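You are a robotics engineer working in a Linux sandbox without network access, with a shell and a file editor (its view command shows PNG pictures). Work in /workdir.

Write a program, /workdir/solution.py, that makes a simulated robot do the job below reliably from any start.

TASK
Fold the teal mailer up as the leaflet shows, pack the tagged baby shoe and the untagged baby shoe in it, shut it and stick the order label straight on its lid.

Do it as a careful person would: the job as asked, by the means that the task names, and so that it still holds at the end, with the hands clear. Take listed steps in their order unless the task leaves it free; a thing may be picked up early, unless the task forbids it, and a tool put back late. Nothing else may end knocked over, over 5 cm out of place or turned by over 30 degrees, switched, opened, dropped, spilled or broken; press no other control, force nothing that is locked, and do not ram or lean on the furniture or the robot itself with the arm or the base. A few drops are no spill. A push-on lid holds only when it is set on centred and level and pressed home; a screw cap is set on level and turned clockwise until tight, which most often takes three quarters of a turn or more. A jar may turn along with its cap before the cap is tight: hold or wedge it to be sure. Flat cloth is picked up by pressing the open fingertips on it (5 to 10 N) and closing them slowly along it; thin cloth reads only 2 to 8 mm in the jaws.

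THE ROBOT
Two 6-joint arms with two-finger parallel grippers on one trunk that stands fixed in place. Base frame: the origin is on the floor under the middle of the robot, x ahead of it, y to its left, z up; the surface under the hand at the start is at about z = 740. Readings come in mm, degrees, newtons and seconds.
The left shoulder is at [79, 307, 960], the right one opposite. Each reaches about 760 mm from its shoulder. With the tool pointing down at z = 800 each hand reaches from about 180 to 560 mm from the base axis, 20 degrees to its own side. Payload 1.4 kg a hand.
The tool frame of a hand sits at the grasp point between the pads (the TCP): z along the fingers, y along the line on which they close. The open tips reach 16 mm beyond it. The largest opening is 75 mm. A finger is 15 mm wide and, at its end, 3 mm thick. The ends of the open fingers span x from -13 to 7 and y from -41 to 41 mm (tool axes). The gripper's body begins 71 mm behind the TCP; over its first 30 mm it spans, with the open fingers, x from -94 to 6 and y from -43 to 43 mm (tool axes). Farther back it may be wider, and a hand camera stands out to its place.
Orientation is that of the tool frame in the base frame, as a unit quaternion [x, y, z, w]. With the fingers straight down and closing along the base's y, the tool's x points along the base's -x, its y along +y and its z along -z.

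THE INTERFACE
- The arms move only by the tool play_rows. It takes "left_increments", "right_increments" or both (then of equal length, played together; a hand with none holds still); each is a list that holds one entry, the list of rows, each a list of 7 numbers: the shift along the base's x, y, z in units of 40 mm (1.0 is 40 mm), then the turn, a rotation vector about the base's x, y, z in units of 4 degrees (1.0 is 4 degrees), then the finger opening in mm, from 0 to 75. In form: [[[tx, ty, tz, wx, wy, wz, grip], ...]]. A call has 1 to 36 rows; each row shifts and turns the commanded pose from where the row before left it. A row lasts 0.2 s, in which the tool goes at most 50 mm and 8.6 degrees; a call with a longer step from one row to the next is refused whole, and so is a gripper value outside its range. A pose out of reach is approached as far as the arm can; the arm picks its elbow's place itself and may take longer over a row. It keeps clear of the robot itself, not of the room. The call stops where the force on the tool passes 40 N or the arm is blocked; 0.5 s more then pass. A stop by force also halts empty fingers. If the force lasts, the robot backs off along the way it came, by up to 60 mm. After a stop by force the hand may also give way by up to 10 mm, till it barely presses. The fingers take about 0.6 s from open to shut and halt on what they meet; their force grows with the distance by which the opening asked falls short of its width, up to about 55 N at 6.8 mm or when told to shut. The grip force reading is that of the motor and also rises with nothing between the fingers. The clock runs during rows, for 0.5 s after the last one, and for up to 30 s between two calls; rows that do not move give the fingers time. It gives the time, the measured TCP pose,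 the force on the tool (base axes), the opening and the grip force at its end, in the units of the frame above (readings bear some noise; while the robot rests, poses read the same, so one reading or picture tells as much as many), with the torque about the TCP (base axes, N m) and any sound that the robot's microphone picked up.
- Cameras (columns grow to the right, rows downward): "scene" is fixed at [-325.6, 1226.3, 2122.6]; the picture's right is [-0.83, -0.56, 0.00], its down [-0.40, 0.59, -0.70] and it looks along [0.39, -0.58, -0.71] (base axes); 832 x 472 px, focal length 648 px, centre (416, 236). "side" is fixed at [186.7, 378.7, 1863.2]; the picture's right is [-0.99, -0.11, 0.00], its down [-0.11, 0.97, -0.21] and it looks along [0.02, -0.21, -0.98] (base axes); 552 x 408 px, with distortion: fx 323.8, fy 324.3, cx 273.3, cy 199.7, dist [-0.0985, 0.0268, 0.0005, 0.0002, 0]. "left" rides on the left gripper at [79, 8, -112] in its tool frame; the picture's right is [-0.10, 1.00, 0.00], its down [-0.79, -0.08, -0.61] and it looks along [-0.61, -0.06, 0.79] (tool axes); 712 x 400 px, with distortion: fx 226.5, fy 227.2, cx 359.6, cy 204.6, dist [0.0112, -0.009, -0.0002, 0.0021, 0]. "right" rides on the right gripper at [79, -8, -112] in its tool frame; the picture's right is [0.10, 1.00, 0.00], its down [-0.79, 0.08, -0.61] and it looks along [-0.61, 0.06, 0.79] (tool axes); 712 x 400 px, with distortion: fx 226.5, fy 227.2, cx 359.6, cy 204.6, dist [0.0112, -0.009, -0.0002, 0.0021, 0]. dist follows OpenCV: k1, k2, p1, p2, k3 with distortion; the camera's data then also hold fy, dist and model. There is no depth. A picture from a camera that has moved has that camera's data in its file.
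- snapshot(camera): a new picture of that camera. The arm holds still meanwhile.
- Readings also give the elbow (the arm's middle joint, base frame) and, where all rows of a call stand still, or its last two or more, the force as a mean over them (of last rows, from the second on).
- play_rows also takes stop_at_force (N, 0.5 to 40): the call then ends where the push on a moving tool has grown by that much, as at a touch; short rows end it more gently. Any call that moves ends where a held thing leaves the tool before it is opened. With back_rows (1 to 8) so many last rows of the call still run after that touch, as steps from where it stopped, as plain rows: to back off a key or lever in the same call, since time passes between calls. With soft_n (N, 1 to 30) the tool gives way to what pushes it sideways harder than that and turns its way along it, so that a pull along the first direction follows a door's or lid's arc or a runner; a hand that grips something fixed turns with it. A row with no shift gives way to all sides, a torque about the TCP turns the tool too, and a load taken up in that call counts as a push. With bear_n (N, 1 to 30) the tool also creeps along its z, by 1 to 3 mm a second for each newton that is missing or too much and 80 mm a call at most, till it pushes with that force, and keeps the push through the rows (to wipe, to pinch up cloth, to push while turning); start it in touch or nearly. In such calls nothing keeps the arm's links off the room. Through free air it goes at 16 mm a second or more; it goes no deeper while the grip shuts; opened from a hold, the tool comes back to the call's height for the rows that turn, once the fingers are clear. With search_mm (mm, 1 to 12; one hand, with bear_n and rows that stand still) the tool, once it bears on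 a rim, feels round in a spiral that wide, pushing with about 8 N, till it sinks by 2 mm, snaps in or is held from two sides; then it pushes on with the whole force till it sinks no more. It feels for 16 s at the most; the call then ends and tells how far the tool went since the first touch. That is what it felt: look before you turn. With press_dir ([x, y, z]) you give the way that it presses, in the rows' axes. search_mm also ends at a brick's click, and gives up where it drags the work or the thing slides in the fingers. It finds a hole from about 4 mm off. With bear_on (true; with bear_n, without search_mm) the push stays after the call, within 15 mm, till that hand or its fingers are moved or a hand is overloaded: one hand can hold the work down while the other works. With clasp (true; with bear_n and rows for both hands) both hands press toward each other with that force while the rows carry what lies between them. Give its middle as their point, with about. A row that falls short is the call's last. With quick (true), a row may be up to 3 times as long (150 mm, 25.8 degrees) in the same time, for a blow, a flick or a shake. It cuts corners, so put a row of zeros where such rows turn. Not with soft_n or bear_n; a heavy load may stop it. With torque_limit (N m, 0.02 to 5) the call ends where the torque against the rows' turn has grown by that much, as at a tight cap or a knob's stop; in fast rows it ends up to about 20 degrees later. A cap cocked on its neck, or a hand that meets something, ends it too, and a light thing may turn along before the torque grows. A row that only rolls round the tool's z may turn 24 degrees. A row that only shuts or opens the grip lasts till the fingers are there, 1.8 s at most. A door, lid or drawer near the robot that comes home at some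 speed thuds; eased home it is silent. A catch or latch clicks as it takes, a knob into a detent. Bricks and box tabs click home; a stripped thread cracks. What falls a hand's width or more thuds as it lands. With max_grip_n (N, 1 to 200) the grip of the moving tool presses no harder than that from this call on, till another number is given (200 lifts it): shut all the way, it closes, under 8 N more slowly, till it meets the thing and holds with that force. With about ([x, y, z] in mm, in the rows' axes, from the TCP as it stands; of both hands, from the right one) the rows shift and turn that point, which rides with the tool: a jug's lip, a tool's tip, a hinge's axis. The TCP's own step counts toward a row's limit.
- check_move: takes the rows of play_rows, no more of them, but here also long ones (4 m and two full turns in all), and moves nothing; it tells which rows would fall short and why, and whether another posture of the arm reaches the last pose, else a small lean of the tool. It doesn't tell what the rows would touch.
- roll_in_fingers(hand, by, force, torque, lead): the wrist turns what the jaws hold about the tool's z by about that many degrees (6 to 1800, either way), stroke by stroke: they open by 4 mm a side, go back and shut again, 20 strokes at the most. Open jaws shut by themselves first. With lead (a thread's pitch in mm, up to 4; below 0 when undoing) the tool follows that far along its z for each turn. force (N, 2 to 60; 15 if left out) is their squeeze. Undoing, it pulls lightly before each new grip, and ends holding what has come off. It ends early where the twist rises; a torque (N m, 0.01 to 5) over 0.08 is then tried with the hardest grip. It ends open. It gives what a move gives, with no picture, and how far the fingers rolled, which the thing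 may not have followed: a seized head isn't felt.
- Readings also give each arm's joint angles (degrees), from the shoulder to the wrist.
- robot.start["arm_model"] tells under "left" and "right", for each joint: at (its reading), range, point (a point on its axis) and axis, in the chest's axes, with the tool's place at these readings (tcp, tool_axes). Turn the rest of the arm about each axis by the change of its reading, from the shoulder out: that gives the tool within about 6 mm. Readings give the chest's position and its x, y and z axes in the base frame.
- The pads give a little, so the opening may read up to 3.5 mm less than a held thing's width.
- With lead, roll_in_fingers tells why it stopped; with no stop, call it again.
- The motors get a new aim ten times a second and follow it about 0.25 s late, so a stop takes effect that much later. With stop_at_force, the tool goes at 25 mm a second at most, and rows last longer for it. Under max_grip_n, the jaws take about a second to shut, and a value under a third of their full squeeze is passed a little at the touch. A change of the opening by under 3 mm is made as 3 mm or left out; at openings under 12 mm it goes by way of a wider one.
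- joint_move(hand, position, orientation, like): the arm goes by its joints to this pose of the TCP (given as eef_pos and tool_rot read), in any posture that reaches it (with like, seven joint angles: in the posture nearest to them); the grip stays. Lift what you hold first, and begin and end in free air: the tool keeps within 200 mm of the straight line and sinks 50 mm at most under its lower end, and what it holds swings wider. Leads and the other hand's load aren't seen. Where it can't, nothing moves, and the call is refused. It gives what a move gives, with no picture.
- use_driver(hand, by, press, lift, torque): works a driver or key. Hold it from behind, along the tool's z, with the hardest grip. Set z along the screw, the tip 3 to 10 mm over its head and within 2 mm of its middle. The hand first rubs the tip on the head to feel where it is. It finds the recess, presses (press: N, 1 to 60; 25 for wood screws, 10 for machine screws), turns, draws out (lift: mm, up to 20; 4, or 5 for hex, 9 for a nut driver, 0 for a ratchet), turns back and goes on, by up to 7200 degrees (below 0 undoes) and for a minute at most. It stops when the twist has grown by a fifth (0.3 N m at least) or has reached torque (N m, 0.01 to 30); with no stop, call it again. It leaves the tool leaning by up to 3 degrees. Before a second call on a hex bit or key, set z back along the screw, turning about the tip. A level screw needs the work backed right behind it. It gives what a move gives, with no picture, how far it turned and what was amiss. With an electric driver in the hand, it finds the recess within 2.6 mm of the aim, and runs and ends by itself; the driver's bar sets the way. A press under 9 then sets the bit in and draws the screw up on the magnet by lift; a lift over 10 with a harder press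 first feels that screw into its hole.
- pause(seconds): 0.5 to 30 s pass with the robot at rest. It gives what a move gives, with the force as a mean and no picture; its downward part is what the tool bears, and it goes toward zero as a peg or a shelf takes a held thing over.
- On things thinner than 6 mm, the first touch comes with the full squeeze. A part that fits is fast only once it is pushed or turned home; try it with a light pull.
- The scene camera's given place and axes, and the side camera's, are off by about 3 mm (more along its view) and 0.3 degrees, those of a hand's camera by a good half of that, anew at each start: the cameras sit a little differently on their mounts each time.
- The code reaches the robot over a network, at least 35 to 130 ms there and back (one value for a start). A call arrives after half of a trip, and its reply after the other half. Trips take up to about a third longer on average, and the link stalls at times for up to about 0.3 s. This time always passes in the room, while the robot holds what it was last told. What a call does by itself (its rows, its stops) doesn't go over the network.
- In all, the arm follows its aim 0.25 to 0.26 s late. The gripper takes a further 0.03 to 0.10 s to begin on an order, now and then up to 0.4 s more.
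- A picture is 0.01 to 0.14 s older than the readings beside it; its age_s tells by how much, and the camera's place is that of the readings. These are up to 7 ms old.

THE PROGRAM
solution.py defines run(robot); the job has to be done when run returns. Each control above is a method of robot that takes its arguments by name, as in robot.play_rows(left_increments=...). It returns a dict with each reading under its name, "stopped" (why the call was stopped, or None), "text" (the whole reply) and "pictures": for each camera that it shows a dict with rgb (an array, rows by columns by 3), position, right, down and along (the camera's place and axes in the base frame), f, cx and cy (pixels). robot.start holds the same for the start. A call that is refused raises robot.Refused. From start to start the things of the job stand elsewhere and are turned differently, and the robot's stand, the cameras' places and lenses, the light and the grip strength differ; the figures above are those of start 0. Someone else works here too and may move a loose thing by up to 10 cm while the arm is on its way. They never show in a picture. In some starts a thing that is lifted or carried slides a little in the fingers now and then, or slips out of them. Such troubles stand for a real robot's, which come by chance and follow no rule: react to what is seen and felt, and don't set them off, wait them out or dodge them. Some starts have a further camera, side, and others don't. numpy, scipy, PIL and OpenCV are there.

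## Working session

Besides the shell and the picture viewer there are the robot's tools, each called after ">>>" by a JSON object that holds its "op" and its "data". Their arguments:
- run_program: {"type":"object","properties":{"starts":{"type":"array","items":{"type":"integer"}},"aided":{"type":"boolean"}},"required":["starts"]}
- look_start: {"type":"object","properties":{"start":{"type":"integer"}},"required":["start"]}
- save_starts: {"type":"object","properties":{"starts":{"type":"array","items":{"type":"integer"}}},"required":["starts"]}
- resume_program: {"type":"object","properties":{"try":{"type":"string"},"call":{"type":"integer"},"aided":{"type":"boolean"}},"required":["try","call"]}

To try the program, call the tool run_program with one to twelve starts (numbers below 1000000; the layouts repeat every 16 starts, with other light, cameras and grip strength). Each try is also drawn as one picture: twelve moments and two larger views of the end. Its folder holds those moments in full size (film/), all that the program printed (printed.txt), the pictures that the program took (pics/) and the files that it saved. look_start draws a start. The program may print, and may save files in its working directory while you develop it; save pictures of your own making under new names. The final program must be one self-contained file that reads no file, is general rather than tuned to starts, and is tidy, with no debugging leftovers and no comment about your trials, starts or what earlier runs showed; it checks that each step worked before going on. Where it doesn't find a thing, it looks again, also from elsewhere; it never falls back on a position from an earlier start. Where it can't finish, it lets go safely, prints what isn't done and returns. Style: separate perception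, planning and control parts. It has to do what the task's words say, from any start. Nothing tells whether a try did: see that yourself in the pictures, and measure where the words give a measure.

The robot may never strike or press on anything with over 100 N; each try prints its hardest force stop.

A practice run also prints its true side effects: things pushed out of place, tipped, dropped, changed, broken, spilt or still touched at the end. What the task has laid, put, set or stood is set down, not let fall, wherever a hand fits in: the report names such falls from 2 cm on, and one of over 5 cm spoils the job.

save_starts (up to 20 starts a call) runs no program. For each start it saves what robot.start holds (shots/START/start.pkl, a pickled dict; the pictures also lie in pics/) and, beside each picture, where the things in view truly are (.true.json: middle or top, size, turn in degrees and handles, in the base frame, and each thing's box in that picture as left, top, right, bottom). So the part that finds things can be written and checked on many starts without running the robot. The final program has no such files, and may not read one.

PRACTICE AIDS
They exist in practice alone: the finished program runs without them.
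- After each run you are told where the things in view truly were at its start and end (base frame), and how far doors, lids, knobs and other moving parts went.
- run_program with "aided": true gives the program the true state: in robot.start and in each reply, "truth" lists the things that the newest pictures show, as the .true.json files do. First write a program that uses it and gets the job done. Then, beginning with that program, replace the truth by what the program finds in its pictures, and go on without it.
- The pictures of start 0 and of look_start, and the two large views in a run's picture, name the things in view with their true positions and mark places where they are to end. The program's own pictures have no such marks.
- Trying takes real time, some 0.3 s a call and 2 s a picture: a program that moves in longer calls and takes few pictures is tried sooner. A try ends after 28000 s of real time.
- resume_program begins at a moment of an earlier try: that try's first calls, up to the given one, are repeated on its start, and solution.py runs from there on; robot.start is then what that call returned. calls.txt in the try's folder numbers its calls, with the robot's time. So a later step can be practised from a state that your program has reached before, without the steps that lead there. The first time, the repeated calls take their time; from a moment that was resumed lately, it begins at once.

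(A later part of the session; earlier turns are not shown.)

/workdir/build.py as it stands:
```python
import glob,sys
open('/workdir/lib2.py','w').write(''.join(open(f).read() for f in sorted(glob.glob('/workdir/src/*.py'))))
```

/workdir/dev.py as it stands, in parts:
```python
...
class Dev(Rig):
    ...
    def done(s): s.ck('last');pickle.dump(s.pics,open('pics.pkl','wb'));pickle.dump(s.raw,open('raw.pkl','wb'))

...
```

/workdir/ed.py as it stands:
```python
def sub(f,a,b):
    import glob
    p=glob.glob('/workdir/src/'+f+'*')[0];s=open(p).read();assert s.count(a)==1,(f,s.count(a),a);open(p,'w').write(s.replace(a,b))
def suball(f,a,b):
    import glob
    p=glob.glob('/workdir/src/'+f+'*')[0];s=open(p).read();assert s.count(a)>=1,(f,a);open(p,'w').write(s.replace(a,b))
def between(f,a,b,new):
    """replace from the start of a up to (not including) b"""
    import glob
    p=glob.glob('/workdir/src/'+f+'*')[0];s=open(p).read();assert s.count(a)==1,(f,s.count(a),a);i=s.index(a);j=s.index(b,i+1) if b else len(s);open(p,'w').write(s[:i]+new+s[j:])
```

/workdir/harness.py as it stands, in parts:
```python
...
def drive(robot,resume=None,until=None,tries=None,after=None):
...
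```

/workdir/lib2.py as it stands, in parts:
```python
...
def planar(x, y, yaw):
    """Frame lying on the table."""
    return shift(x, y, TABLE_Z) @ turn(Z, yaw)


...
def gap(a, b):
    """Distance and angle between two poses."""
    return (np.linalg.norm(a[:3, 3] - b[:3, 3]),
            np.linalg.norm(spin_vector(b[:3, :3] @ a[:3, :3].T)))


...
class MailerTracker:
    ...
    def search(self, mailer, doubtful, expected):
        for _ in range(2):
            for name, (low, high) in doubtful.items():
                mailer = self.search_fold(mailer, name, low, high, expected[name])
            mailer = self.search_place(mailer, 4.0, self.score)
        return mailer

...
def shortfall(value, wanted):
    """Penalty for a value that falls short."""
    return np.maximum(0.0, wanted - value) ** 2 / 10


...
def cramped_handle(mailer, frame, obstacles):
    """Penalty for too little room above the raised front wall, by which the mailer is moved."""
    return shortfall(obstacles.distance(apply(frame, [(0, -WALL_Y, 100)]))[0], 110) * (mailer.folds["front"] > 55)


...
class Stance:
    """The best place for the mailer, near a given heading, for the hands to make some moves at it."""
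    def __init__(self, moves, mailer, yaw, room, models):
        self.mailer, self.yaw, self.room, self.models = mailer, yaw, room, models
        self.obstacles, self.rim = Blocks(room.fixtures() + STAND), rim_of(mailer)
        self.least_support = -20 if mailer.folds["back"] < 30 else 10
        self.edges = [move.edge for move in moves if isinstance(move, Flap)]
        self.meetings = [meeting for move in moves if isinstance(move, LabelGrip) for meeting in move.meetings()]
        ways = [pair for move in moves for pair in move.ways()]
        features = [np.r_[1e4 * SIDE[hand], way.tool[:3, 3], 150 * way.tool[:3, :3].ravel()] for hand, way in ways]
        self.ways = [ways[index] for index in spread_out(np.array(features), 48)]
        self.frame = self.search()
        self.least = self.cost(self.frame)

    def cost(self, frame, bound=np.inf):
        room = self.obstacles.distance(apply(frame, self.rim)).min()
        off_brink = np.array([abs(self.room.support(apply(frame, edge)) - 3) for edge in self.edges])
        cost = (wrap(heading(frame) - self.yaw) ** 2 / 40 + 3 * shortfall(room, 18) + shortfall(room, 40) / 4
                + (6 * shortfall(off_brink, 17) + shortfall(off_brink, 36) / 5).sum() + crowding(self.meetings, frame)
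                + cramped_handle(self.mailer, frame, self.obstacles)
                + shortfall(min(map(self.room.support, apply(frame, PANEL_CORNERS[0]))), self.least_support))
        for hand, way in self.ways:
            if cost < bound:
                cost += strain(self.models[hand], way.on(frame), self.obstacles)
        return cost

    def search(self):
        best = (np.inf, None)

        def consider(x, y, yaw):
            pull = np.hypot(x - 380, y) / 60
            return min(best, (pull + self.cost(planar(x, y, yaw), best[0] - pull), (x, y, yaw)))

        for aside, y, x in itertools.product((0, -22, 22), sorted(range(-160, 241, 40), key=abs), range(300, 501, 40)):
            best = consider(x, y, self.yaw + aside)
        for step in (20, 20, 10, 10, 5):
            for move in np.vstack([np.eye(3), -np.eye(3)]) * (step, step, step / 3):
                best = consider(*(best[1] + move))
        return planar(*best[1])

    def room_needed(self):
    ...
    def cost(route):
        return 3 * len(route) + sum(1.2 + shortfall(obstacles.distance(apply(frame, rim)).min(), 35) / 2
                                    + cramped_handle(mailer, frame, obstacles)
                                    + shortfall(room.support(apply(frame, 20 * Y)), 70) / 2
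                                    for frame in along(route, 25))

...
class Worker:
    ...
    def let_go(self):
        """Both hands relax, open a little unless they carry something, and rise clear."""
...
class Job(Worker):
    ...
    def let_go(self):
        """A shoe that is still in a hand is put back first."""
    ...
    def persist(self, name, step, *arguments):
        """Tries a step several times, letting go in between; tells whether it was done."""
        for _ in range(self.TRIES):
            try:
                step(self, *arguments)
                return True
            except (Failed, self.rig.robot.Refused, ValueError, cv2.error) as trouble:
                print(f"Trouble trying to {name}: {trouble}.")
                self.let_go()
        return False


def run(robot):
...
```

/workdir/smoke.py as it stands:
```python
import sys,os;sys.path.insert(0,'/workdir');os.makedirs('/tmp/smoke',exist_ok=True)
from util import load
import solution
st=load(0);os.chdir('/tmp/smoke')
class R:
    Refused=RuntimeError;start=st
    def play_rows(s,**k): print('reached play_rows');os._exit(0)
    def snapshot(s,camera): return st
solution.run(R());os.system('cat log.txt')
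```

```bash
cd /workdir; python3 - <<'E'
from ed import *
sub('d_rou',"""        self.frame = self.search()
        self.least = self.cost(self.frame)

""","""        self.shunned = []
        self.search()

    def shun(self, frame):
        \"\"\"Gives up a place where the moves have failed.\"\"\"
        self.shunned.append(frame)
        self.search()

""")
sub('d_rou',"""                + cramped_handle(self.mailer, frame, self.obstacles)
                + shortfall(min(map""","""                + cramped_handle(self.mailer, frame, self.obstacles)
                + sum(shortfall(gap(frame, other)[0], 55) / 2 for other in self.shunned)
                + shortfall(min(map""")
sub('d_rou',"""        return planar(*best[1])
""","""        self.frame = planar(*best[1])
        self.least = self.cost(self.frame)
""")
sub('f_',"""        \"\"\"Tries a step several times, letting go in between; tells whether it was done.\"\"\"
        for _ in range(self.TRIES):""","""        \"\"\"Tries a step several times, letting go in between and changing the place; tells whether it was done.\"\"\"
        for attempt in range(self.TRIES):""")
sub('f_',"""                self.let_go()
        return False""","""                self.let_go()
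                if attempt % 2 and self.stance:
                    self.stance.shun(self.mailer.frame)
        return False""")
E
python3 build.py; awk 'length>120' lib2.py; cat harness.py
```

```text
"""Dev harness around lib2: logging of truth against estimates, checkpoints, picture metadata."""
import sys,pickle,time,glob,traceback,copy
sys.path.insert(0,'/workdir')
import lib2
from lib2 import *
np.set_printoptions(suppress=True,precision=1,linewidth=200)
TRUE={'front wall':'front','back wall':'back','lid':'lid','tuck flap':'tuck'}
SH={'front':'F','back':'B','lid':'lid','tuck':'T'}
for s_ in HANDS:
    for k,l,v in (('front ear','front ear','fe'),('back ear','back ear','be'),('outer wall','outer','o'),('wall top','top','t'),('inner wall','inner','i'),('lid wing','wing','w')):
        TRUE[f'{s_} {k}']=f'{s_} {l}';SH[f'{s_} {l}']=s_[0].upper()+v
class State:
    lines=[];pics=[];T={};fresh={};clock=0;job=None;t0=time.process_time();cpu={}
S=State
def say(*a):
    S.lines.append(' '.join(str(x) for x in a));open('log.txt','w').write('\n'.join(S.lines)+'\n')
lib2.print=lambda *a:(say('>>',*a),print(*a))
class Counted:
    def __init__(s,robot,n=0):
        s._r=robot;s.n=n;s.note(robot.start)
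    def note(s,reply):
        S.clock=reply.get('clock',S.clock);S.reply=reply
        if reply.get('pictures'):
            for t in reply.get('truth',[]): S.T[t['name']]=t;S.fresh[t['name']]=s.n
        extra=[f'{k}: {v}' for k,v in reply.items() if not k.startswith(('left_','right_','chest','text','clock','truth','pictures','stopped','arm_model','taken')) and 'joints allow' not in k and 'stops so far' not in k]
        if reply.get('stopped') or extra: say('  !',s.n,reply.get('stopped'),extra,reply.get('left_force'),reply.get('right_force'),where())
    def __getattr__(s,k):
        v=getattr(s._r,k)
        if k in('start','Refused'): return v
        def f(**kw):
            s.n+=1
            r=v(**kw);s.note(r);return r
        return f
def where():
    return '/'.join(f'{f.name}:{f.lineno}' for f in traceback.extract_stack() if f.filename.endswith('lib2.py') and f.name not in('persist','play','move','go','work'))
def true_folds(since):
    return {TRUE[n[12:]]:t['now'] for n,t in S.T.items() if 'now' in t and S.fresh[n]>since}
def true_frame():
    m=S.T.get('teal mailer')
    return None if m is None else planar(*m['centre'][:2],m['yaw'])
def fmt(F): return f'({F[0,3]:.0f},{F[1,3]:.0f},{heading(F):.0f})'
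_develop=Rig.develop
def develop(s,camera,reply):
    p=_develop(s,camera,reply);n=getattr(s.robot,'n',0)
    if reply is not s.robot.start:
        m=S.job.mailer if S.job else None
        S.pics.append(dict(n=n,camera=camera,arms=p.arms,pose=p.pose,gain=p.gain,truth=reply.get('truth'),where=where(),step=S.step,
            data={k:v for k,v in reply['pictures'][camera].items() if k!='rgb'},mailer=m and (m.frame,dict(m.folds)),models=copy.deepcopy(s.models),hidden=None))
    return p
Rig.develop=develop
_look=Worker.look
def look(s,*hands,doubtful=None):
    n=s.rig.robot.n;before=s.mailer;t=time.process_time();err=None
    try: return _look(s,*hands,doubtful=doubtful)
    except Failed as e: err=e;raise
    finally:
        for p in S.pics[-len(hands):]: p['doubtful']=doubtful;p['group']=n
        tf=true_folds(n);m=s.mailer;T=true_frame();txt=''
        if T is not None:
            off=getattr(s,'offset',np.eye(4));T=off@T;d=invert(T)@m.frame
            txt=f'err({d[0,3]:.0f},{d[1,3]:.0f},{heading(d):.0f}) tilt {S.T["teal mailer"].get("tilt")}'
        fs=' '.join(f'{SH[k]}={m.folds[k]:.0f}/{tf[k]:.0f}' if k in tf else f'{SH[k]}={m.folds[k]:.0f}' for k in SH if k in (doubtful or {}) or (k in tf and abs(tf[k]-m.folds[k])>5) or (T is None and abs(m.folds[k]-before.folds[k])>4))
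        mv=gap(before.frame,m.frame)
        say(f'  look {n+1}',''.join(h[0] for h in hands),fmt(m.frame),f'mv {mv[0]:.0f}/{mv[1]:.0f}',txt,fs,f'[{S.fit}]',f'FAILED {err}' if err else '',f'{time.process_time()-t:.1f}s')
Worker.look=look
_explains=MailerTracker.explains
def explains(s,mailer,agreeing):
    S.fit=f'n{agreeing} ov{s.overlap(mailer):.2f}';return _explains(s,mailer,agreeing)
MailerTracker.explains=explains
_cal=lib2.calibrate_arms
def cal(models,sessions):
    f,mis=_cal(models,sessions);say('  calib views',len(sessions[-1][1]),f'misfit {mis:.2f}',fmt(f),'true',fmt(true_frame()) if S.T else '',[models[h].params[3:6] for h in HANDS])
    if S.T: S.job.offset=f@invert(true_frame())
    return f,mis
lib2.calibrate_arms=cal
_pinch=Job.pinch
def pinch(s,hand,what):
    try: _pinch(s,hand,what)
    finally: say('  pinch',what,s.rig[hand].width)
Job.pinch=pinch
_play=Rig.play
def play(s,tracks,**o):
    try: return _play(s,tracks,**o)
    finally:
        m=S.job.mailer if S.job else None;I=invert(m.frame) if m else np.eye(4);out=[]
        for h in HANDS:
            a=s[h]
            if h in tracks or a.torque.any():
                tip,goal=apply(I@a.tool,TIP),apply(I@a.goal,TIP)
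                out.append(f'{h[0].upper()}{"" if h in tracks else "(idle)"} goal{goal.round(0)} d{(tip-goal).round(1)} f{(I[:3,:3]@a.force).round(0)} w{a.width:.1f}')
        with open('trace.txt','a') as f: f.write(f'{getattr(s.robot,"n",0)} t{S.clock:.0f} {where()} '+' | '.join(out)+'\n')
Rig.play=play
_match=Chart.match
def match(s,*a):
    r=_match(s,*a);S.score=r[1];return r
Chart.match=match
_fl=lib2.find_label
def fl(p,g,*a):
    r=_fl(p,g,*a)
    t=S.T.get('order label');off=getattr(S.job,'offset',np.eye(4))
    say('  find_label guess',fmt(g),'->',None if r is None else (fmt(r),(invert(g)@r)[:3,3],round(heading(invert(g)@r),1)),f'score {S.score:.2f}','true',t and fmt(off@planar(*t['centre'][:2],t['yaw'])));return r
lib2.find_label=fl
def final_truth():
    T=true_frame()
    if T is None: return
    I=invert(T)
    say('TRUE',*[f"{n[:8]}{fmt(I@planar(*t['centre'][:2],t['yaw']))}z{t['centre'][2]-740:.0f}" for n,t in S.T.items() if 'shoe' in n or n=='order label'],' '.join(f'{SH[k]}={v:.0f}' for k,v in true_folds(-1).items()))
def probe(job,tag,*cams):
    n=job.rig.robot.n
    for c in cams or('scene',): job.rig.snapshot(c)
    T=true_frame();off=getattr(job,'offset',np.eye(4));d=invert(job.mailer.frame)@off@T;tf=true_folds(n);l=S.T.get('order label')
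    lab='' if not l or S.fresh['order label']<=n else f"label{fmt(invert(T)@planar(*l['centre'][:2],l['yaw']))} z{np.array(l['foot_top_z'])-740} tilt{l['tilt']}"
    say('   probe',tag,n+1,f'box moved({d[0,3]:.0f},{d[1,3]:.0f},{heading(d):.0f}) tilt',S.T['teal mailer']['tilt'],' '.join(f'{SH[k]}={tf[k]:.0f}' for k in('lid','tuck','back','front','left wing','right wing') if k in tf),lab,
        *[f'{h[0]}:d{(apply(job.in_mailer(h),TIP)-apply(invert(job.mailer.frame)@job.rig[h].goal,TIP)).round(0)}' for h in HANDS])
def checkpoint(job,number):
    d=dict(job.__dict__);rig=copy.copy(job.rig);rig.robot=None;d['rig']=rig
    for a in rig.arms.values(): a.reading={k:v for k,v in a.reading.items() if k!='pictures'}
    if number>6: d['sessions']=[]
    pickle.dump((d,job.rig.robot.n),open(f'ck_{number}.pkl','wb'))
def number_of(name): return name if isinstance(name,int) else next(i for i,s in enumerate(Job.STEPS) if name in s[0])
def restore(robot,run,step):
    d,n=pickle.load(open(glob.glob(f'/workdir/runs/{run}*')[0]+f'/ck_{number_of(step)}.pkl','rb'))
    job=Job.__new__(Job);job.loads={};job.locked=set();job.wedged=set();job.carried=None;job.__dict__.update(d);job.rig.robot=Counted(robot,n);return job
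def pick_resume(robot,options):
    """options: {run: step}; picks the run whose checkpoint matches robot.start"""
    import cv2
    st=robot.start
    for run,step in options.items():
        folder=glob.glob(f'/workdir/runs/{run}*')[0];d,n=pickle.load(open(folder+f'/ck_{number_of(step)}.pkl','rb'))
        if 'clock' in st and 'left_eef_pos' in st:
            r=d['rig'].arms['left'].reading
            if np.allclose(st['left_eef_pos'],r['left_eef_pos'],atol=2) and np.allclose(st['right_eef_pos'],r['right_eef_pos'],atol=2): return run,step
        for cam,p in st.get('pictures',{}).items():
            if cam in HANDS and np.linalg.norm(np.array(p['position'])-d['rig'].arms[cam].read_pose()[:3,3]-d['rig'].arms[cam].read_pose()[:3,:3]@d['rig'].arms[cam].model.mount[:3,3])<1.0: return run,step
    raise RuntimeError('no checkpoint matches')
def drive(robot,resume=None,until=None,tries=None,after=None):
    S.step='start';first=0
    if isinstance(resume,dict):
        import os,re
        say('cwd',os.getcwd());resume=pick_resume(robot,resume)
    if resume: job=restore(robot,*resume);first=number_of(resume[1])
    else: job=Job(Counted(robot))
    S.job=job
    if tries: Job.TRIES=tries
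    try:
        for number,step in enumerate(Job.STEPS):
            if number<first: continue
            checkpoint(job,number)
            if until is not None and number>=number_of(until): break
            S.step=step[0];say(f'STEP {number} call {job.rig.robot.n} t={S.clock:.0f} cpu={time.process_time()-S.t0:.0f}',step[0])
            ok=job.persist(*step)
            if 'survey' in step[0] and ok:
                off=getattr(job,'offset',np.eye(4))
                say('  room: front',job.room.outline[:,0].min(),'leaflet',job.room.leaflet_foot,'label',fmt(job.room.label),'shoes',*map(fmt,job.room.shoes),'| true',*[fmt(off@planar(*t['centre'][:2],t['yaw'])) for n,t in S.T.items() if 'shoe' in n or 'label' in n])
            if 'choose' in step[0] and ok: say('  stances',*{f'{fmt(v.frame)}={v.least:.0f}':0 for v in job.stances.values()},job.lid_side,job.label_grip and (job.lid.hand,job.label_grip.skew,job.label_grip.camera_side))
            if not ok: say('GAVE UP');break
        if after: after(job)
        job.rig.robot.snapshot(camera='scene');final_truth()
    except BaseException:
        say(traceback.format_exc())
    finally:
        say(f'END call {job.rig.robot.n} t={S.clock:.0f} cpu={time.process_time()-S.t0:.0f}')
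        pickle.dump(S.pics,open('pics.pkl','wb'))
```

```bash
cd /workdir; sed -i "s/'label',fmt(job.room.label),'shoes'/'label',fmt(job.room.label),round(job.room.label[2,3]),'shoes'/" harness.py; cat > solution.py <<'E'
import sys;sys.path.insert(0,'/workdir')
import harness
def run(robot):
    harness.drive(robot,tries=5)
E
python3 -u smoke.py | tail -2
```

```text
reached play_rows
```

>>> {"op": "run_program", "data": {"starts": [48,64,66,74,76,77,78,69,71,73,79,65], "aided": true}}

```text
start 48: the program ran to its end; ended at 1237 s after 630 calls; force stops 0; side effects: none; picture: runs/091_start48/film.png
truly, at the start (base frame, mm): teal mailer middle [402.0, 170.0, 741.0], turned -19.0 degrees; tagged baby shoe middle [294.0, 445.0, 761.0], turned -178.0 degrees; teal mailer inside top [403.0, 174.0, 742.0], turned -19.0 degrees; untagged baby shoe middle [370.0, 556.0, 761.0], turned -126.0 degrees; order label middle [259.0, -203.0, 815.0], turned -98.0 degrees; teal mailer left lid wing middle [367.0, 376.0, 741.0], turned to 0.0 degrees (shut 90.0, open 0.0); teal mailer left front ear middle [268.0, 121.0, 741.0], turned to -0.0 degrees (shut 90.0, open 0.0); teal mailer left back ear middle [326.0, 291.0, 741.0], turned to 0.0 degrees (shut 90.0, open 0.0); teal mailer front wall middle [373.0, 84.0, 741.0], turned to 0.0 degrees (shut 90.0, open 0.0); teal mailer lid middle [461.0, 341.0, 741.0], turned to 0.0 degrees (shut 90.0, open 0.0); teal mailer tuck flap middle [489.0, 423.0, 741.0], turned to -0.0 degrees (shut 90.0, open 0.0); teal mailer left outer wall middle [293.0, 207.0, 741.0], turned to 0.0 degrees (shut 90.0, open 0.0); teal mailer back wall middle [432.0, 256.0, 741.0], turned to -0.0 degrees (shut 90.0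, open 0.0); teal mailer left wall top middle [264.0, 217.0, 741.0], turned to 0.0 degrees (shut 90.0, open 0.0); teal mailer left inner wall middle [234.0, 227.0, 741.0], turned to 0.0 degrees (shut 90.0, open 0.0); teal mailer right front ear middle [478.0, 50.0, 741.0], turned to -0.0 degrees (shut 90.0, open 0.0)
truly, at the end (base frame, mm): teal mailer middle [430.0, 8.0, 741.0], turned -73.0 degrees; tagged baby shoe middle [408.0, -13.0, 763.0], turned 104.0 degrees; order label middle [272.0, -218.0, 815.0], turned -122.0 degrees; label feeder middle [306.0, -239.0, 777.0], turned -122.0 degrees; teal mailer left wall top middle [405.0, 88.0, 799.0], turned to 87.8 degrees (shut 90.0, open 0.0); teal mailer left outer wall middle [405.0, 90.0, 770.0], turned to 89.6 degrees (shut 90.0, open 0.0); teal mailer left front ear middle [372.0, 77.0, 769.0], turned to 89.6 degrees (shut 90.0, open 0.0); teal mailer left inner wall middle [406.0, 85.0, 771.0], turned to 92.1 degrees (shut 90.0, open 0.0); teal mailer left lid wing middle [405.0, 82.0, 775.0], turned to 88.8 degrees (shut 90.0, open 0.0); teal mailer left back ear middle [438.0, 98.0, 768.0], turned to 89.6 degrees (shut 90.0, open 0.0); teal mailer right wall top middle [455.0, -72.0, 799.0], turned to 88.0 degrees (shut 90.0, open 0.0); teal mailer right outer wall middle [456.0, -74.0, 770.0], turned to 89.6 degrees (shut 90.0, open 0.0); teal mailer right lid wing middle [451.0, -66.0, 775.0], turned to 93.0 degrees (shut 90.0, open 0.0); teal mailer right inner wall middle [454.0, -70.0, 771.0], turned to 91.7 degrees (shut 90.0, open 0.0); teal mailer right back ear middle [487.0, -62.0, 768.0], turned to 89.6 degrees (shut 90.0, open 0.0); teal mailer front wall middle [371.0, -11.0, 770.0],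 turned to 89.2 degrees (shut 90.0, open 0.0)
truly, parts that move: teal mailer left lid wing turns from 90 (shut) to 0 (open) degrees: 0 at the start, 0 to 144.9 on the way, 88.8 at the end; teal mailer left front ear turns from 90 (shut) to 0 (open) degrees: -0 at the start, -1.8 to 127.6 on the way, 89.6 at the end; teal mailer left back ear turns from 90 (shut) to 0 (open) degrees: 0 at the start, -5.9 to 128.2 on the way, 89.6 at the end; teal mailer front wall turns from 90 (shut) to 0 (open) degrees: 0 at the start, 0 to 91.4 on the way, 89.2 at the end; teal mailer lid turns from 90 (shut) to 0 (open) degrees: 0 at the start, -65.2 to 90.7 on the way, 90.6 at the end; teal mailer tuck flap turns from 90 (shut) to 0 (open) degrees: -0 at the start, -0 to 89.4 on the way, 89.2 at the end; teal mailer left outer wall turns from 90 (shut) to 0 (open) degrees: 0 at the start, -4 to 90.4 on the way, 89.6 at the end; teal mailer back wall turns from 90 (shut) to 0 (open) degrees: -0 at the start, -0.1 to 91.3 on the way, 91.2 at the end
Trouble trying to take the label: the label is not where it seemed to be.
Trouble trying to take the label: the label is not where it seemed to be.
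Trouble trying to take the label: the label is not where it seemed to be.
Trouble trying to take the label: the label is not where it seemed to be.
Trouble trying to take the label: the label is not in sight.

start 64: the program ran to its end; ended at 978 s after 515 calls; force stops 2, the hardest at 40 N; side effects: none; picture: runs/091_start64/film.png
truly, at the start (base frame, mm): teal mailer middle [402.0, 170.0, 741.0], turned -19.0 degrees; tagged baby shoe middle [294.0, 445.0, 761.0], turned -178.0 degrees; teal mailer inside top [403.0, 174.0, 742.0], turned -19.0 degrees; untagged baby shoe middle [370.0, 556.0, 761.0], turned -126.0 degrees; order label middle [259.0, -203.0, 815.0], turned -98.0 degrees; label feeder middle [299.0, -209.0, 777.0], turned -98.0 degrees; teal mailer left lid wing middle [367.0, 376.0, 741.0], turned to 0.0 degrees (shut 90.0, open 0.0); teal mailer left back ear middle [326.0, 291.0, 741.0], turned to 0.0 degrees (shut 90.0, open 0.0); teal mailer left inner wall middle [234.0, 227.0, 741.0], turned to 0.0 degrees (shut 90.0, open 0.0); teal mailer left wall top middle [264.0, 217.0, 741.0], turned to 0.0 degrees (shut 90.0, open 0.0); teal mailer lid middle [461.0, 341.0, 741.0], turned to 0.0 degrees (shut 90.0, open 0.0); teal mailer left outer wall middle [293.0, 207.0, 741.0], turned to 0.0 degrees (shut 90.0, open 0.0); teal mailer back wall middle [432.0, 256.0, 741.0], turned to -0.0 degrees (shut 90.0, open 0.0); teal mailer tuck flap middle [489.0, 423.0, 741.0], turned to -0.0 degrees (shut 90.0, open 0.0); teal mailer left front ear middle [268.0, 121.0, 741.0], turned to -0.0 degrees (shut 90.0, open 0.0); teal mailer right lid wing middle [555.0, 311.0, 741.0], turned to 0.0 degrees (shut 90.0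, open 0.0)
truly, at the end (base frame, mm): teal mailer middle [422.0, 76.0, 741.0], turned -67.0 degrees; tagged baby shoe middle [399.0, 58.0, 763.0], turned 109.0 degrees; teal mailer inside top [426.0, 78.0, 742.0], turned -67.0 degrees; order label middle [259.0, -202.0, 815.0], turned -99.0 degrees; label feeder middle [299.0, -208.0, 777.0], turned -99.0 degrees; teal mailer left wall top middle [390.0, 153.0, 799.0], turned to 88.7 degrees (shut 90.0, open 0.0); teal mailer left outer wall middle [389.0, 155.0, 770.0], turned to 89.6 degrees (shut 90.0, open 0.0); teal mailer left inner wall middle [391.0, 151.0, 771.0], turned to 91.3 degrees (shut 90.0, open 0.0); teal mailer left lid wing middle [391.0, 147.0, 775.0], turned to 89.4 degrees (shut 90.0, open 0.0); teal mailer left front ear middle [358.0, 140.0, 769.0], turned to 89.6 degrees (shut 90.0, open 0.0); teal mailer left back ear middle [421.0, 166.0, 768.0], turned to 89.6 degrees (shut 90.0, open 0.0); teal mailer lid middle [422.0, 76.0, 797.0], turned to 90.7 degrees (shut 90.0, open 0.0); teal mailer tuck flap middle [367.0, 53.0, 769.0], turned to 90.6 degrees (shut 90.0, open 0.0); teal mailer front wall middle [365.0, 52.0, 770.0], turned to 89.2 degrees (shut 90.0, open 0.0); teal mailer back wall middle [479.0, 100.0, 770.0], turned to 91.2 degrees (shut 90.0, open 0.0); teal mailer right front ear middle [423.0, -14.0, 769.0], turned to 89.5 degrees (shut 90.0, open 0.0)
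truly, parts that move: teal mailer left lid wing turns from 90 (shut) to 0 (open) degrees: 0 at the start, 0 to 120.8 on the way, 89.4 at the end; teal mailer left back ear turns from 90 (shut) to 0 (open) degrees: 0 at the start, -6.4 to 127.6 on the way, 89.6 at the end; teal mailer left inner wall turns from 90 (shut) to 0 (open) degrees: 0 at the start, -0.9 to 102 on the way, 91.3 at the end; teal mailer left wall top turns from 90 (shut) to 0 (open) degrees: 0 at the start, -0.6 to 103.2 on the way, 88.7 at the end; teal mailer lid turns from 90 (shut) to 0 (open) degrees: 0 at the start, -65.8 to 90.7 on the way, 90.7 at the end; teal mailer left outer wall turns from 90 (shut) to 0 (open) degrees: 0 at the start, -6.1 to 90.4 on the way, 89.6 at the end; teal mailer back wall turns from 90 (shut) to 0 (open) degrees: -0 at the start, -0.1 to 91.3 on the way, 91.2 at the end; teal mailer tuck flap turns from 90 (shut) to 0 (open) degrees: -0 at the start, -0 to 91.5 on the way, 90.6 at the end
Trouble trying to take the label: a move was stopped (stopped in row 15 (right hand): the force on the tool passed its limit at 40 N (the readings are from after the stop); the commanded pose is now the measured one).
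Trouble trying to take the label: the label is not where it seemed to be.
Trouble trying to take the label: a move was stopped (stopped in row 16 (right hand): the force on the tool passed its limit at 40 N (the readings are from after the stop); the commanded pose is now the measured one).
Trouble trying to take the label: the label is not where it seemed to be.
Trouble trying to take the label: the label is not where it seemed to be.

start 66: the program ran to its end; ended at 942 s after 447 calls; force stops 0; side effects: none; picture: runs/091_start66/film.png
truly, at the start (base frame, mm): teal mailer middle [313.0, 7.0, 741.0], turned -89.0 degrees; tagged baby shoe middle [459.0, 234.0, 761.0], turned 157.0 degrees; teal mailer inside top [317.0, 7.0, 742.0], turned -89.0 degrees; untagged baby shoe middle [320.0, 363.0, 761.0], turned -68.0 degrees; order label middle [468.0, -314.0, 815.0], turned -97.0 degrees; teal mailer front wall middle [223.0, 5.0, 741.0], turned to 0.0 degrees (shut 90.0, open 0.0); teal mailer right front ear middle [226.0, -106.0, 741.0], turned to -0.0 degrees (shut 90.0, open 0.0); teal mailer right outer wall middle [316.0, -108.0, 741.0], turned to 0.0 degrees (shut 90.0, open 0.0); teal mailer right wall top middle [316.0, -140.0, 741.0], turned to 0.0 degrees (shut 90.0, open 0.0); teal mailer left wall top middle [310.0, 153.0, 741.0], turned to 0.0 degrees (shut 90.0, open 0.0); teal mailer left inner wall middle [310.0, 184.0, 741.0], turned to 0.0 degrees (shut 90.0, open 0.0); teal mailer left outer wall middle [311.0, 122.0, 741.0], turned to 0.0 degrees (shut 90.0, open 0.0); teal mailer right inner wall middle [317.0, -170.0, 741.0], turned to 0.0 degrees (shut 90.0, open 0.0); teal mailer left front ear middle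 [222.0, 116.0, 741.0], turned to -0.0 degrees (shut 90.0, open 0.0); teal mailer back wall middle [404.0, 9.0, 741.0], turned to -0.0 degrees (shut 90.0, open 0.0); teal mailer right back ear middle [405.0, -102.0, 741.0], turned to 0.0 degrees (shut 90.0, open 0.0)
truly, at the end (base frame, mm): teal mailer middle [391.0, -11.0, 741.0], turned -88.0 degrees; teal mailer inside top [395.0, -11.0, 742.0], turned -88.0 degrees; untagged baby shoe middle [363.0, -21.0, 759.0], turned 86.0 degrees; order label middle [389.0, -32.0, 798.0], turned -87.0 degrees; label feeder middle [508.0, -318.0, 777.0], turned -97.0 degrees; teal mailer right wall top middle [394.0, -95.0, 799.0], turned to 85.3 degrees (shut 90.0, open 0.0); teal mailer right front ear middle [359.0, -96.0, 769.0], turned to 89.5 degrees (shut 90.0, open 0.0); teal mailer right outer wall middle [394.0, -97.0, 770.0], turned to 89.6 degrees (shut 90.0, open 0.0); teal mailer right inner wall middle [394.0, -92.0, 771.0], turned to 94.0 degrees (shut 90.0, open 0.0); teal mailer left wall top middle [387.0, 73.0, 799.0], turned to 88.5 degrees (shut 90.0, open 0.0); teal mailer right lid wing middle [392.0, -87.0, 775.0], turned to 93.8 degrees (shut 90.0, open 0.0); teal mailer left front ear middle [352.0, 71.0, 769.0], turned to 89.5 degrees (shut 90.0, open 0.0); teal mailer left outer wall middle [387.0, 75.0, 770.0], turned to 89.6 degrees (shut 90.0, open 0.0); teal mailer right back ear middle [428.0, -93.0, 768.0], turned to 89.6 degrees (shut 90.0, open 0.0); teal mailer left inner wall middle [387.0, 70.0, 771.0], turned to 91.1 degrees (shut 90.0, open 0.0); teal mailer left lid wing middle [386.0, 67.0, 775.0], turned to 89.6 degrees (shut 90.0, open 0.0)
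truly, parts that move: teal mailer front wall turns from 90 (shut) to 0 (open) degrees: 0 at the start, 0 to 91.3 on the way, 89.1 at the end; teal mailer right front ear turns from 90 (shut) to 0 (open) degrees: -0 at the start, -4.1 to 127.4 on the way, 89.5 at the end; teal mailer right outer wall turns from 90 (shut) to 0 (open) degrees: 0 at the start, -6 to 90.4 on the way, 89.6 at the end; teal mailer right wall top turns from 90 (shut) to 0 (open) degrees: 0 at the start, -0.5 to 103.2 on the way, 85.3 at the end; teal mailer left wall top turns from 90 (shut) to 0 (open) degrees: 0 at the start, -1.1 to 103.1 on the way, 88.5 at the end; teal mailer left inner wall turns from 90 (shut) to 0 (open) degrees: 0 at the start, -0.7 to 109.8 on the way, 91.1 at the end; teal mailer left outer wall turns from 90 (shut) to 0 (open) degrees: 0 at the start, -6.4 to 90.4 on the way, 89.6 at the end; teal mailer right inner wall turns from 90 (shut) to 0 (open) degrees: 0 at the start, -0.2 to 107.7 on the way, 94 at the end

start 74: the program ran to its end; ended at 941 s after 425 calls; force stops 3, the hardest at 42 N; side effects: none; picture: runs/091_start74/film.png
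truly, at the start (base frame, mm): teal mailer middle [299.0, 138.0, 741.0], turned -88.0 degrees; tagged baby shoe middle [383.0, 406.0, 761.0], turned 150.0 degrees; teal mailer inside top [303.0, 138.0, 742.0], turned -88.0 degrees; untagged baby shoe middle [241.0, 445.0, 761.0], turned -88.0 degrees; order label middle [451.0, -165.0, 815.0], turned -117.0 degrees; teal mailer right wall top middle [305.0, -8.0, 741.0], turned to 0.0 degrees (shut 90.0, open 0.0); teal mailer right outer wall middle [303.0, 23.0, 741.0], turned to 0.0 degrees (shut 90.0, open 0.0); teal mailer right inner wall middle [306.0, -39.0, 741.0], turned to 0.0 degrees (shut 90.0, open 0.0); teal mailer right front ear middle [214.0, 24.0, 741.0], turned to -0.0 degrees (shut 90.0, open 0.0); teal mailer right back ear middle [393.0, 30.0, 741.0], turned to 0.0 degrees (shut 90.0, open 0.0); teal mailer front wall middle [209.0, 134.0, 741.0], turned to 0.0 degrees (shut 90.0, open 0.0); teal mailer back wall middle [390.0, 141.0, 741.0], turned to -0.0 degrees (shut 90.0, open 0.0); teal mailer left inner wall middle [293.0, 315.0, 741.0], turned to 0.0 degrees (shut 90.0, open 0.0); teal mailer left wall top middle [294.0, 284.0, 741.0], turned to 0.0 degrees (shut 90.0, open 0.0); teal mailer left front ear middle [206.0, 245.0, 741.0], turned to -0.0 degrees (shut 90.0, open 0.0); teal mailer left outer wall middle [295.0, 253.0, 741.0], turned to 0.0 degrees (shut 90.0, open 0.0)
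truly, at the end (base frame, mm): teal mailer middle [359.0, 140.0, 741.0], turned -84.0 degrees; tagged baby shoe middle [428.0, 497.0, 761.0], turned -173.0 degrees; teal mailer inside top [362.0, 140.0, 742.0], turned -84.0 degrees; untagged baby shoe middle [269.0, 497.0, 761.0], turned 179.0 degrees; order label middle [451.0, -165.0, 815.0], turned -117.0 degrees; teal mailer left wall top middle [344.0, 268.0, 780.0], turned to 82.6 degrees (shut 90.0, open 0.0); teal mailer left inner wall middle [347.0, 246.0, 763.0], turned to 99.9 degrees (shut 90.0, open 0.0); teal mailer left outer wall middle [347.0, 247.0, 760.0], turned to 40.0 degrees (shut 90.0, open 0.0); teal mailer left front ear middle [314.0, 219.0, 769.0], turned to 90.0 degrees (shut 90.0, open 0.0); teal mailer left lid wing middle [458.0, 229.0, 849.0], turned to 89.6 degrees (shut 90.0, open 0.0); teal mailer left back ear middle [384.0, 226.0, 769.0], turned to 89.9 degrees (shut 90.0, open 0.0); teal mailer front wall middle [296.0, 133.0, 770.0], turned to 88.4 degrees (shut 90.0, open 0.0); teal mailer lid middle [475.0, 152.0, 828.0], turned to -59.5 degrees (shut 90.0, open 0.0); teal mailer back wall middle [421.0, 147.0, 770.0], turned to 88.3 degrees (shut 90.0, open 0.0); teal mailer tuck flap middle [517.0, 157.0, 881.0], turned to 87.0 degrees (shut 90.0, open 0.0); label feeder middle [487.0, -184.0, 777.0], turned -117.0 degrees
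truly, parts that move: teal mailer right wall top turns from 90 (shut) to 0 (open) degrees: 0 at the start, -1.9 to 103.5 on the way, 87.3 at the end; teal mailer right outer wall turns from 90 (shut) to 0 (open) degrees: 0 at the start, -5.9 to 90.4 on the way, 89.5 at the end; teal mailer right inner wall turns from 90 (shut) to 0 (open) degrees: 0 at the start, -1.7 to 107.6 on the way, 92 at the end; teal mailer right front ear turns from 90 (shut) to 0 (open) degrees: -0 at the start, -0.5 to 127.5 on the way, 89.5 at the end; teal mailer right back ear turns from 90 (shut) to 0 (open) degrees: 0 at the start, -5.1 to 128.8 on the way, 89.5 at the end; teal mailer front wall turns from 90 (shut) to 0 (open) degrees: 0 at the start, 0 to 91.1 on the way, 88.4 at the end; teal mailer back wall turns from 90 (shut) to 0 (open) degrees: -0 at the start, -0.1 to 89.2 on the way, 88.3 at the end; teal mailer left inner wall turns from 90 (shut) to 0 (open) degrees: 0 at the start, -1.3 to 108.4 on the way, 99.9 at the end
Trouble trying to lock the left side: a move was stopped (stopped in row 2 (right hand): the force on the tool passed its limit at 40 N (the readings are from after the stop); the commanded pose is now the measured one).
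Trouble trying to lock the left side: the mailer was not where it had been.
Trouble trying to lock the left side: the mailer was not where it had been.
Trouble trying to lock the left side: a move was stopped (stopped in row 6 (left hand): the force on the tool passed its limit at 42 N (the readings are from after the stop); the commanded pose is now the measured one).
Trouble trying to lock the left side: a move was stopped (stopped in row 10 (right hand): the force on the tool passed its limit at 40 N (the readings are from after the stop); the commanded pose is now the measured one).

start 76: the program ran to its end; ended at 1021 s after 484 calls; force stops 0; side effects: none; picture: runs/091_start76/film.png
truly, at the start (base frame, mm): teal mailer middle [453.0, 329.0, 741.0], turned -120.0 degrees; tagged baby shoe middle [649.0, 421.0, 761.0], turned 93.0 degrees; teal mailer inside top [457.0, 327.0, 742.0], turned -120.0 degrees; untagged baby shoe middle [517.0, 589.0, 761.0], turned -30.0 degrees; order label middle [503.0, -207.0, 815.0], turned -91.0 degrees; teal mailer front wall middle [375.0, 374.0, 741.0], turned to 0.0 degrees (shut 90.0, open 0.0); teal mailer right front ear middle [320.0, 278.0, 741.0], turned to -0.0 degrees (shut 90.0, open 0.0); teal mailer left front ear middle [432.0, 470.0, 741.0], turned to -0.0 degrees (shut 90.0, open 0.0); teal mailer right inner wall middle [364.0, 176.0, 741.0], turned to 0.0 degrees (shut 90.0, open 0.0); teal mailer right wall top middle [380.0, 202.0, 741.0], turned to 0.0 degrees (shut 90.0, open 0.0); teal mailer right outer wall middle [395.0, 229.0, 741.0], turned to 0.0 degrees (shut 90.0, open 0.0); teal mailer left outer wall middle [511.0, 428.0, 741.0], turned to 0.0 degrees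 (shut 90.0, open 0.0); teal mailer left wall top middle [527.0, 455.0, 741.0], turned to 0.0 degrees (shut 90.0, open 0.0); teal mailer right back ear middle [475.0, 188.0, 741.0], turned to 0.0 degrees (shut 90.0, open 0.0); teal mailer left inner wall middle [542.0, 482.0, 741.0], turned to 0.0 degrees (shut 90.0, open 0.0); teal mailer back wall middle [532.0, 283.0, 741.0], turned to -0.0 degrees (shut 90.0, open 0.0)
truly, at the end (base frame, mm): teal mailer middle [401.0, -17.0, 741.0], turned -90.0 degrees; tagged baby shoe middle [424.0, -9.0, 763.0], turned -91.0 degrees; teal mailer inside top [405.0, -17.0, 742.0], turned -90.0 degrees; untagged baby shoe middle [374.0, -13.0, 763.0], turned -94.0 degrees; order label middle [402.0, -37.0, 798.0], turned -89.0 degrees; teal mailer right wall top middle [402.0, -100.0, 799.0], turned to 87.3 degrees (shut 90.0, open 0.0); teal mailer right front ear middle [367.0, -100.0, 769.0], turned to 89.5 degrees (shut 90.0, open 0.0); teal mailer right outer wall middle [402.0, -103.0, 770.0], turned to 89.5 degrees (shut 90.0, open 0.0); teal mailer right inner wall middle [402.0, -97.0, 771.0], turned to 91.9 degrees (shut 90.0, open 0.0); teal mailer left wall top middle [401.0, 67.0, 799.0], turned to 87.5 degrees (shut 90.0, open 0.0); teal mailer right lid wing middle [400.0, -93.0, 775.0], turned to 93.5 degrees (shut 90.0, open 0.0); label feeder middle [544.0, -208.0, 777.0], turned -91.0 degrees; teal mailer left front ear middle [366.0, 67.0, 769.0], turned to 89.6 degrees (shut 90.0, open 0.0); teal mailer right back ear middle [436.0, -100.0, 768.0], turned to 89.6 degrees (shut 90.0, open 0.0); teal mailer left outer wall middle [401.0, 69.0, 770.0], turned to 89.6 degrees (shut 90.0, open 0.0); teal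 mailer left inner wall middle [401.0, 64.0, 771.0], turned to 92.1 degrees (shut 90.0, open 0.0)
truly, parts that move: teal mailer front wall turns from 90 (shut) to 0 (open) degrees: 0 at the start, 0 to 91.3 on the way, 89.3 at the end; teal mailer right front ear turns from 90 (shut) to 0 (open) degrees: -0 at the start, -3.5 to 127.8 on the way, 89.5 at the end; teal mailer left front ear turns from 90 (shut) to 0 (open) degrees: -0 at the start, -3.5 to 128.4 on the way, 89.6 at the end; teal mailer right inner wall turns from 90 (shut) to 0 (open) degrees: 0 at the start, -2.3 to 107.2 on the way, 91.9 at the end; teal mailer right wall top turns from 90 (shut) to 0 (open) degrees: 0 at the start, -2 to 102.7 on the way, 87.3 at the end; teal mailer right outer wall turns from 90 (shut) to 0 (open) degrees: 0 at the start, -8.3 to 90.4 on the way, 89.5 at the end; teal mailer left outer wall turns from 90 (shut) to 0 (open) degrees: 0 at the start, -6.3 to 90.4 on the way, 89.6 at the end; teal mailer left wall top turns from 90 (shut) to 0 (open) degrees: 0 at the start, -0.6 to 102.5 on the way, 87.5 at the end
Trouble trying to raise the left outer wall: the front wall is not between the fingers.

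start 77: the simulator could not run this start; take another

start 78: the program ran to its end; ended at 856 s after 410 calls; force stops 0; side effects: none; picture: runs/091_start78/film.png
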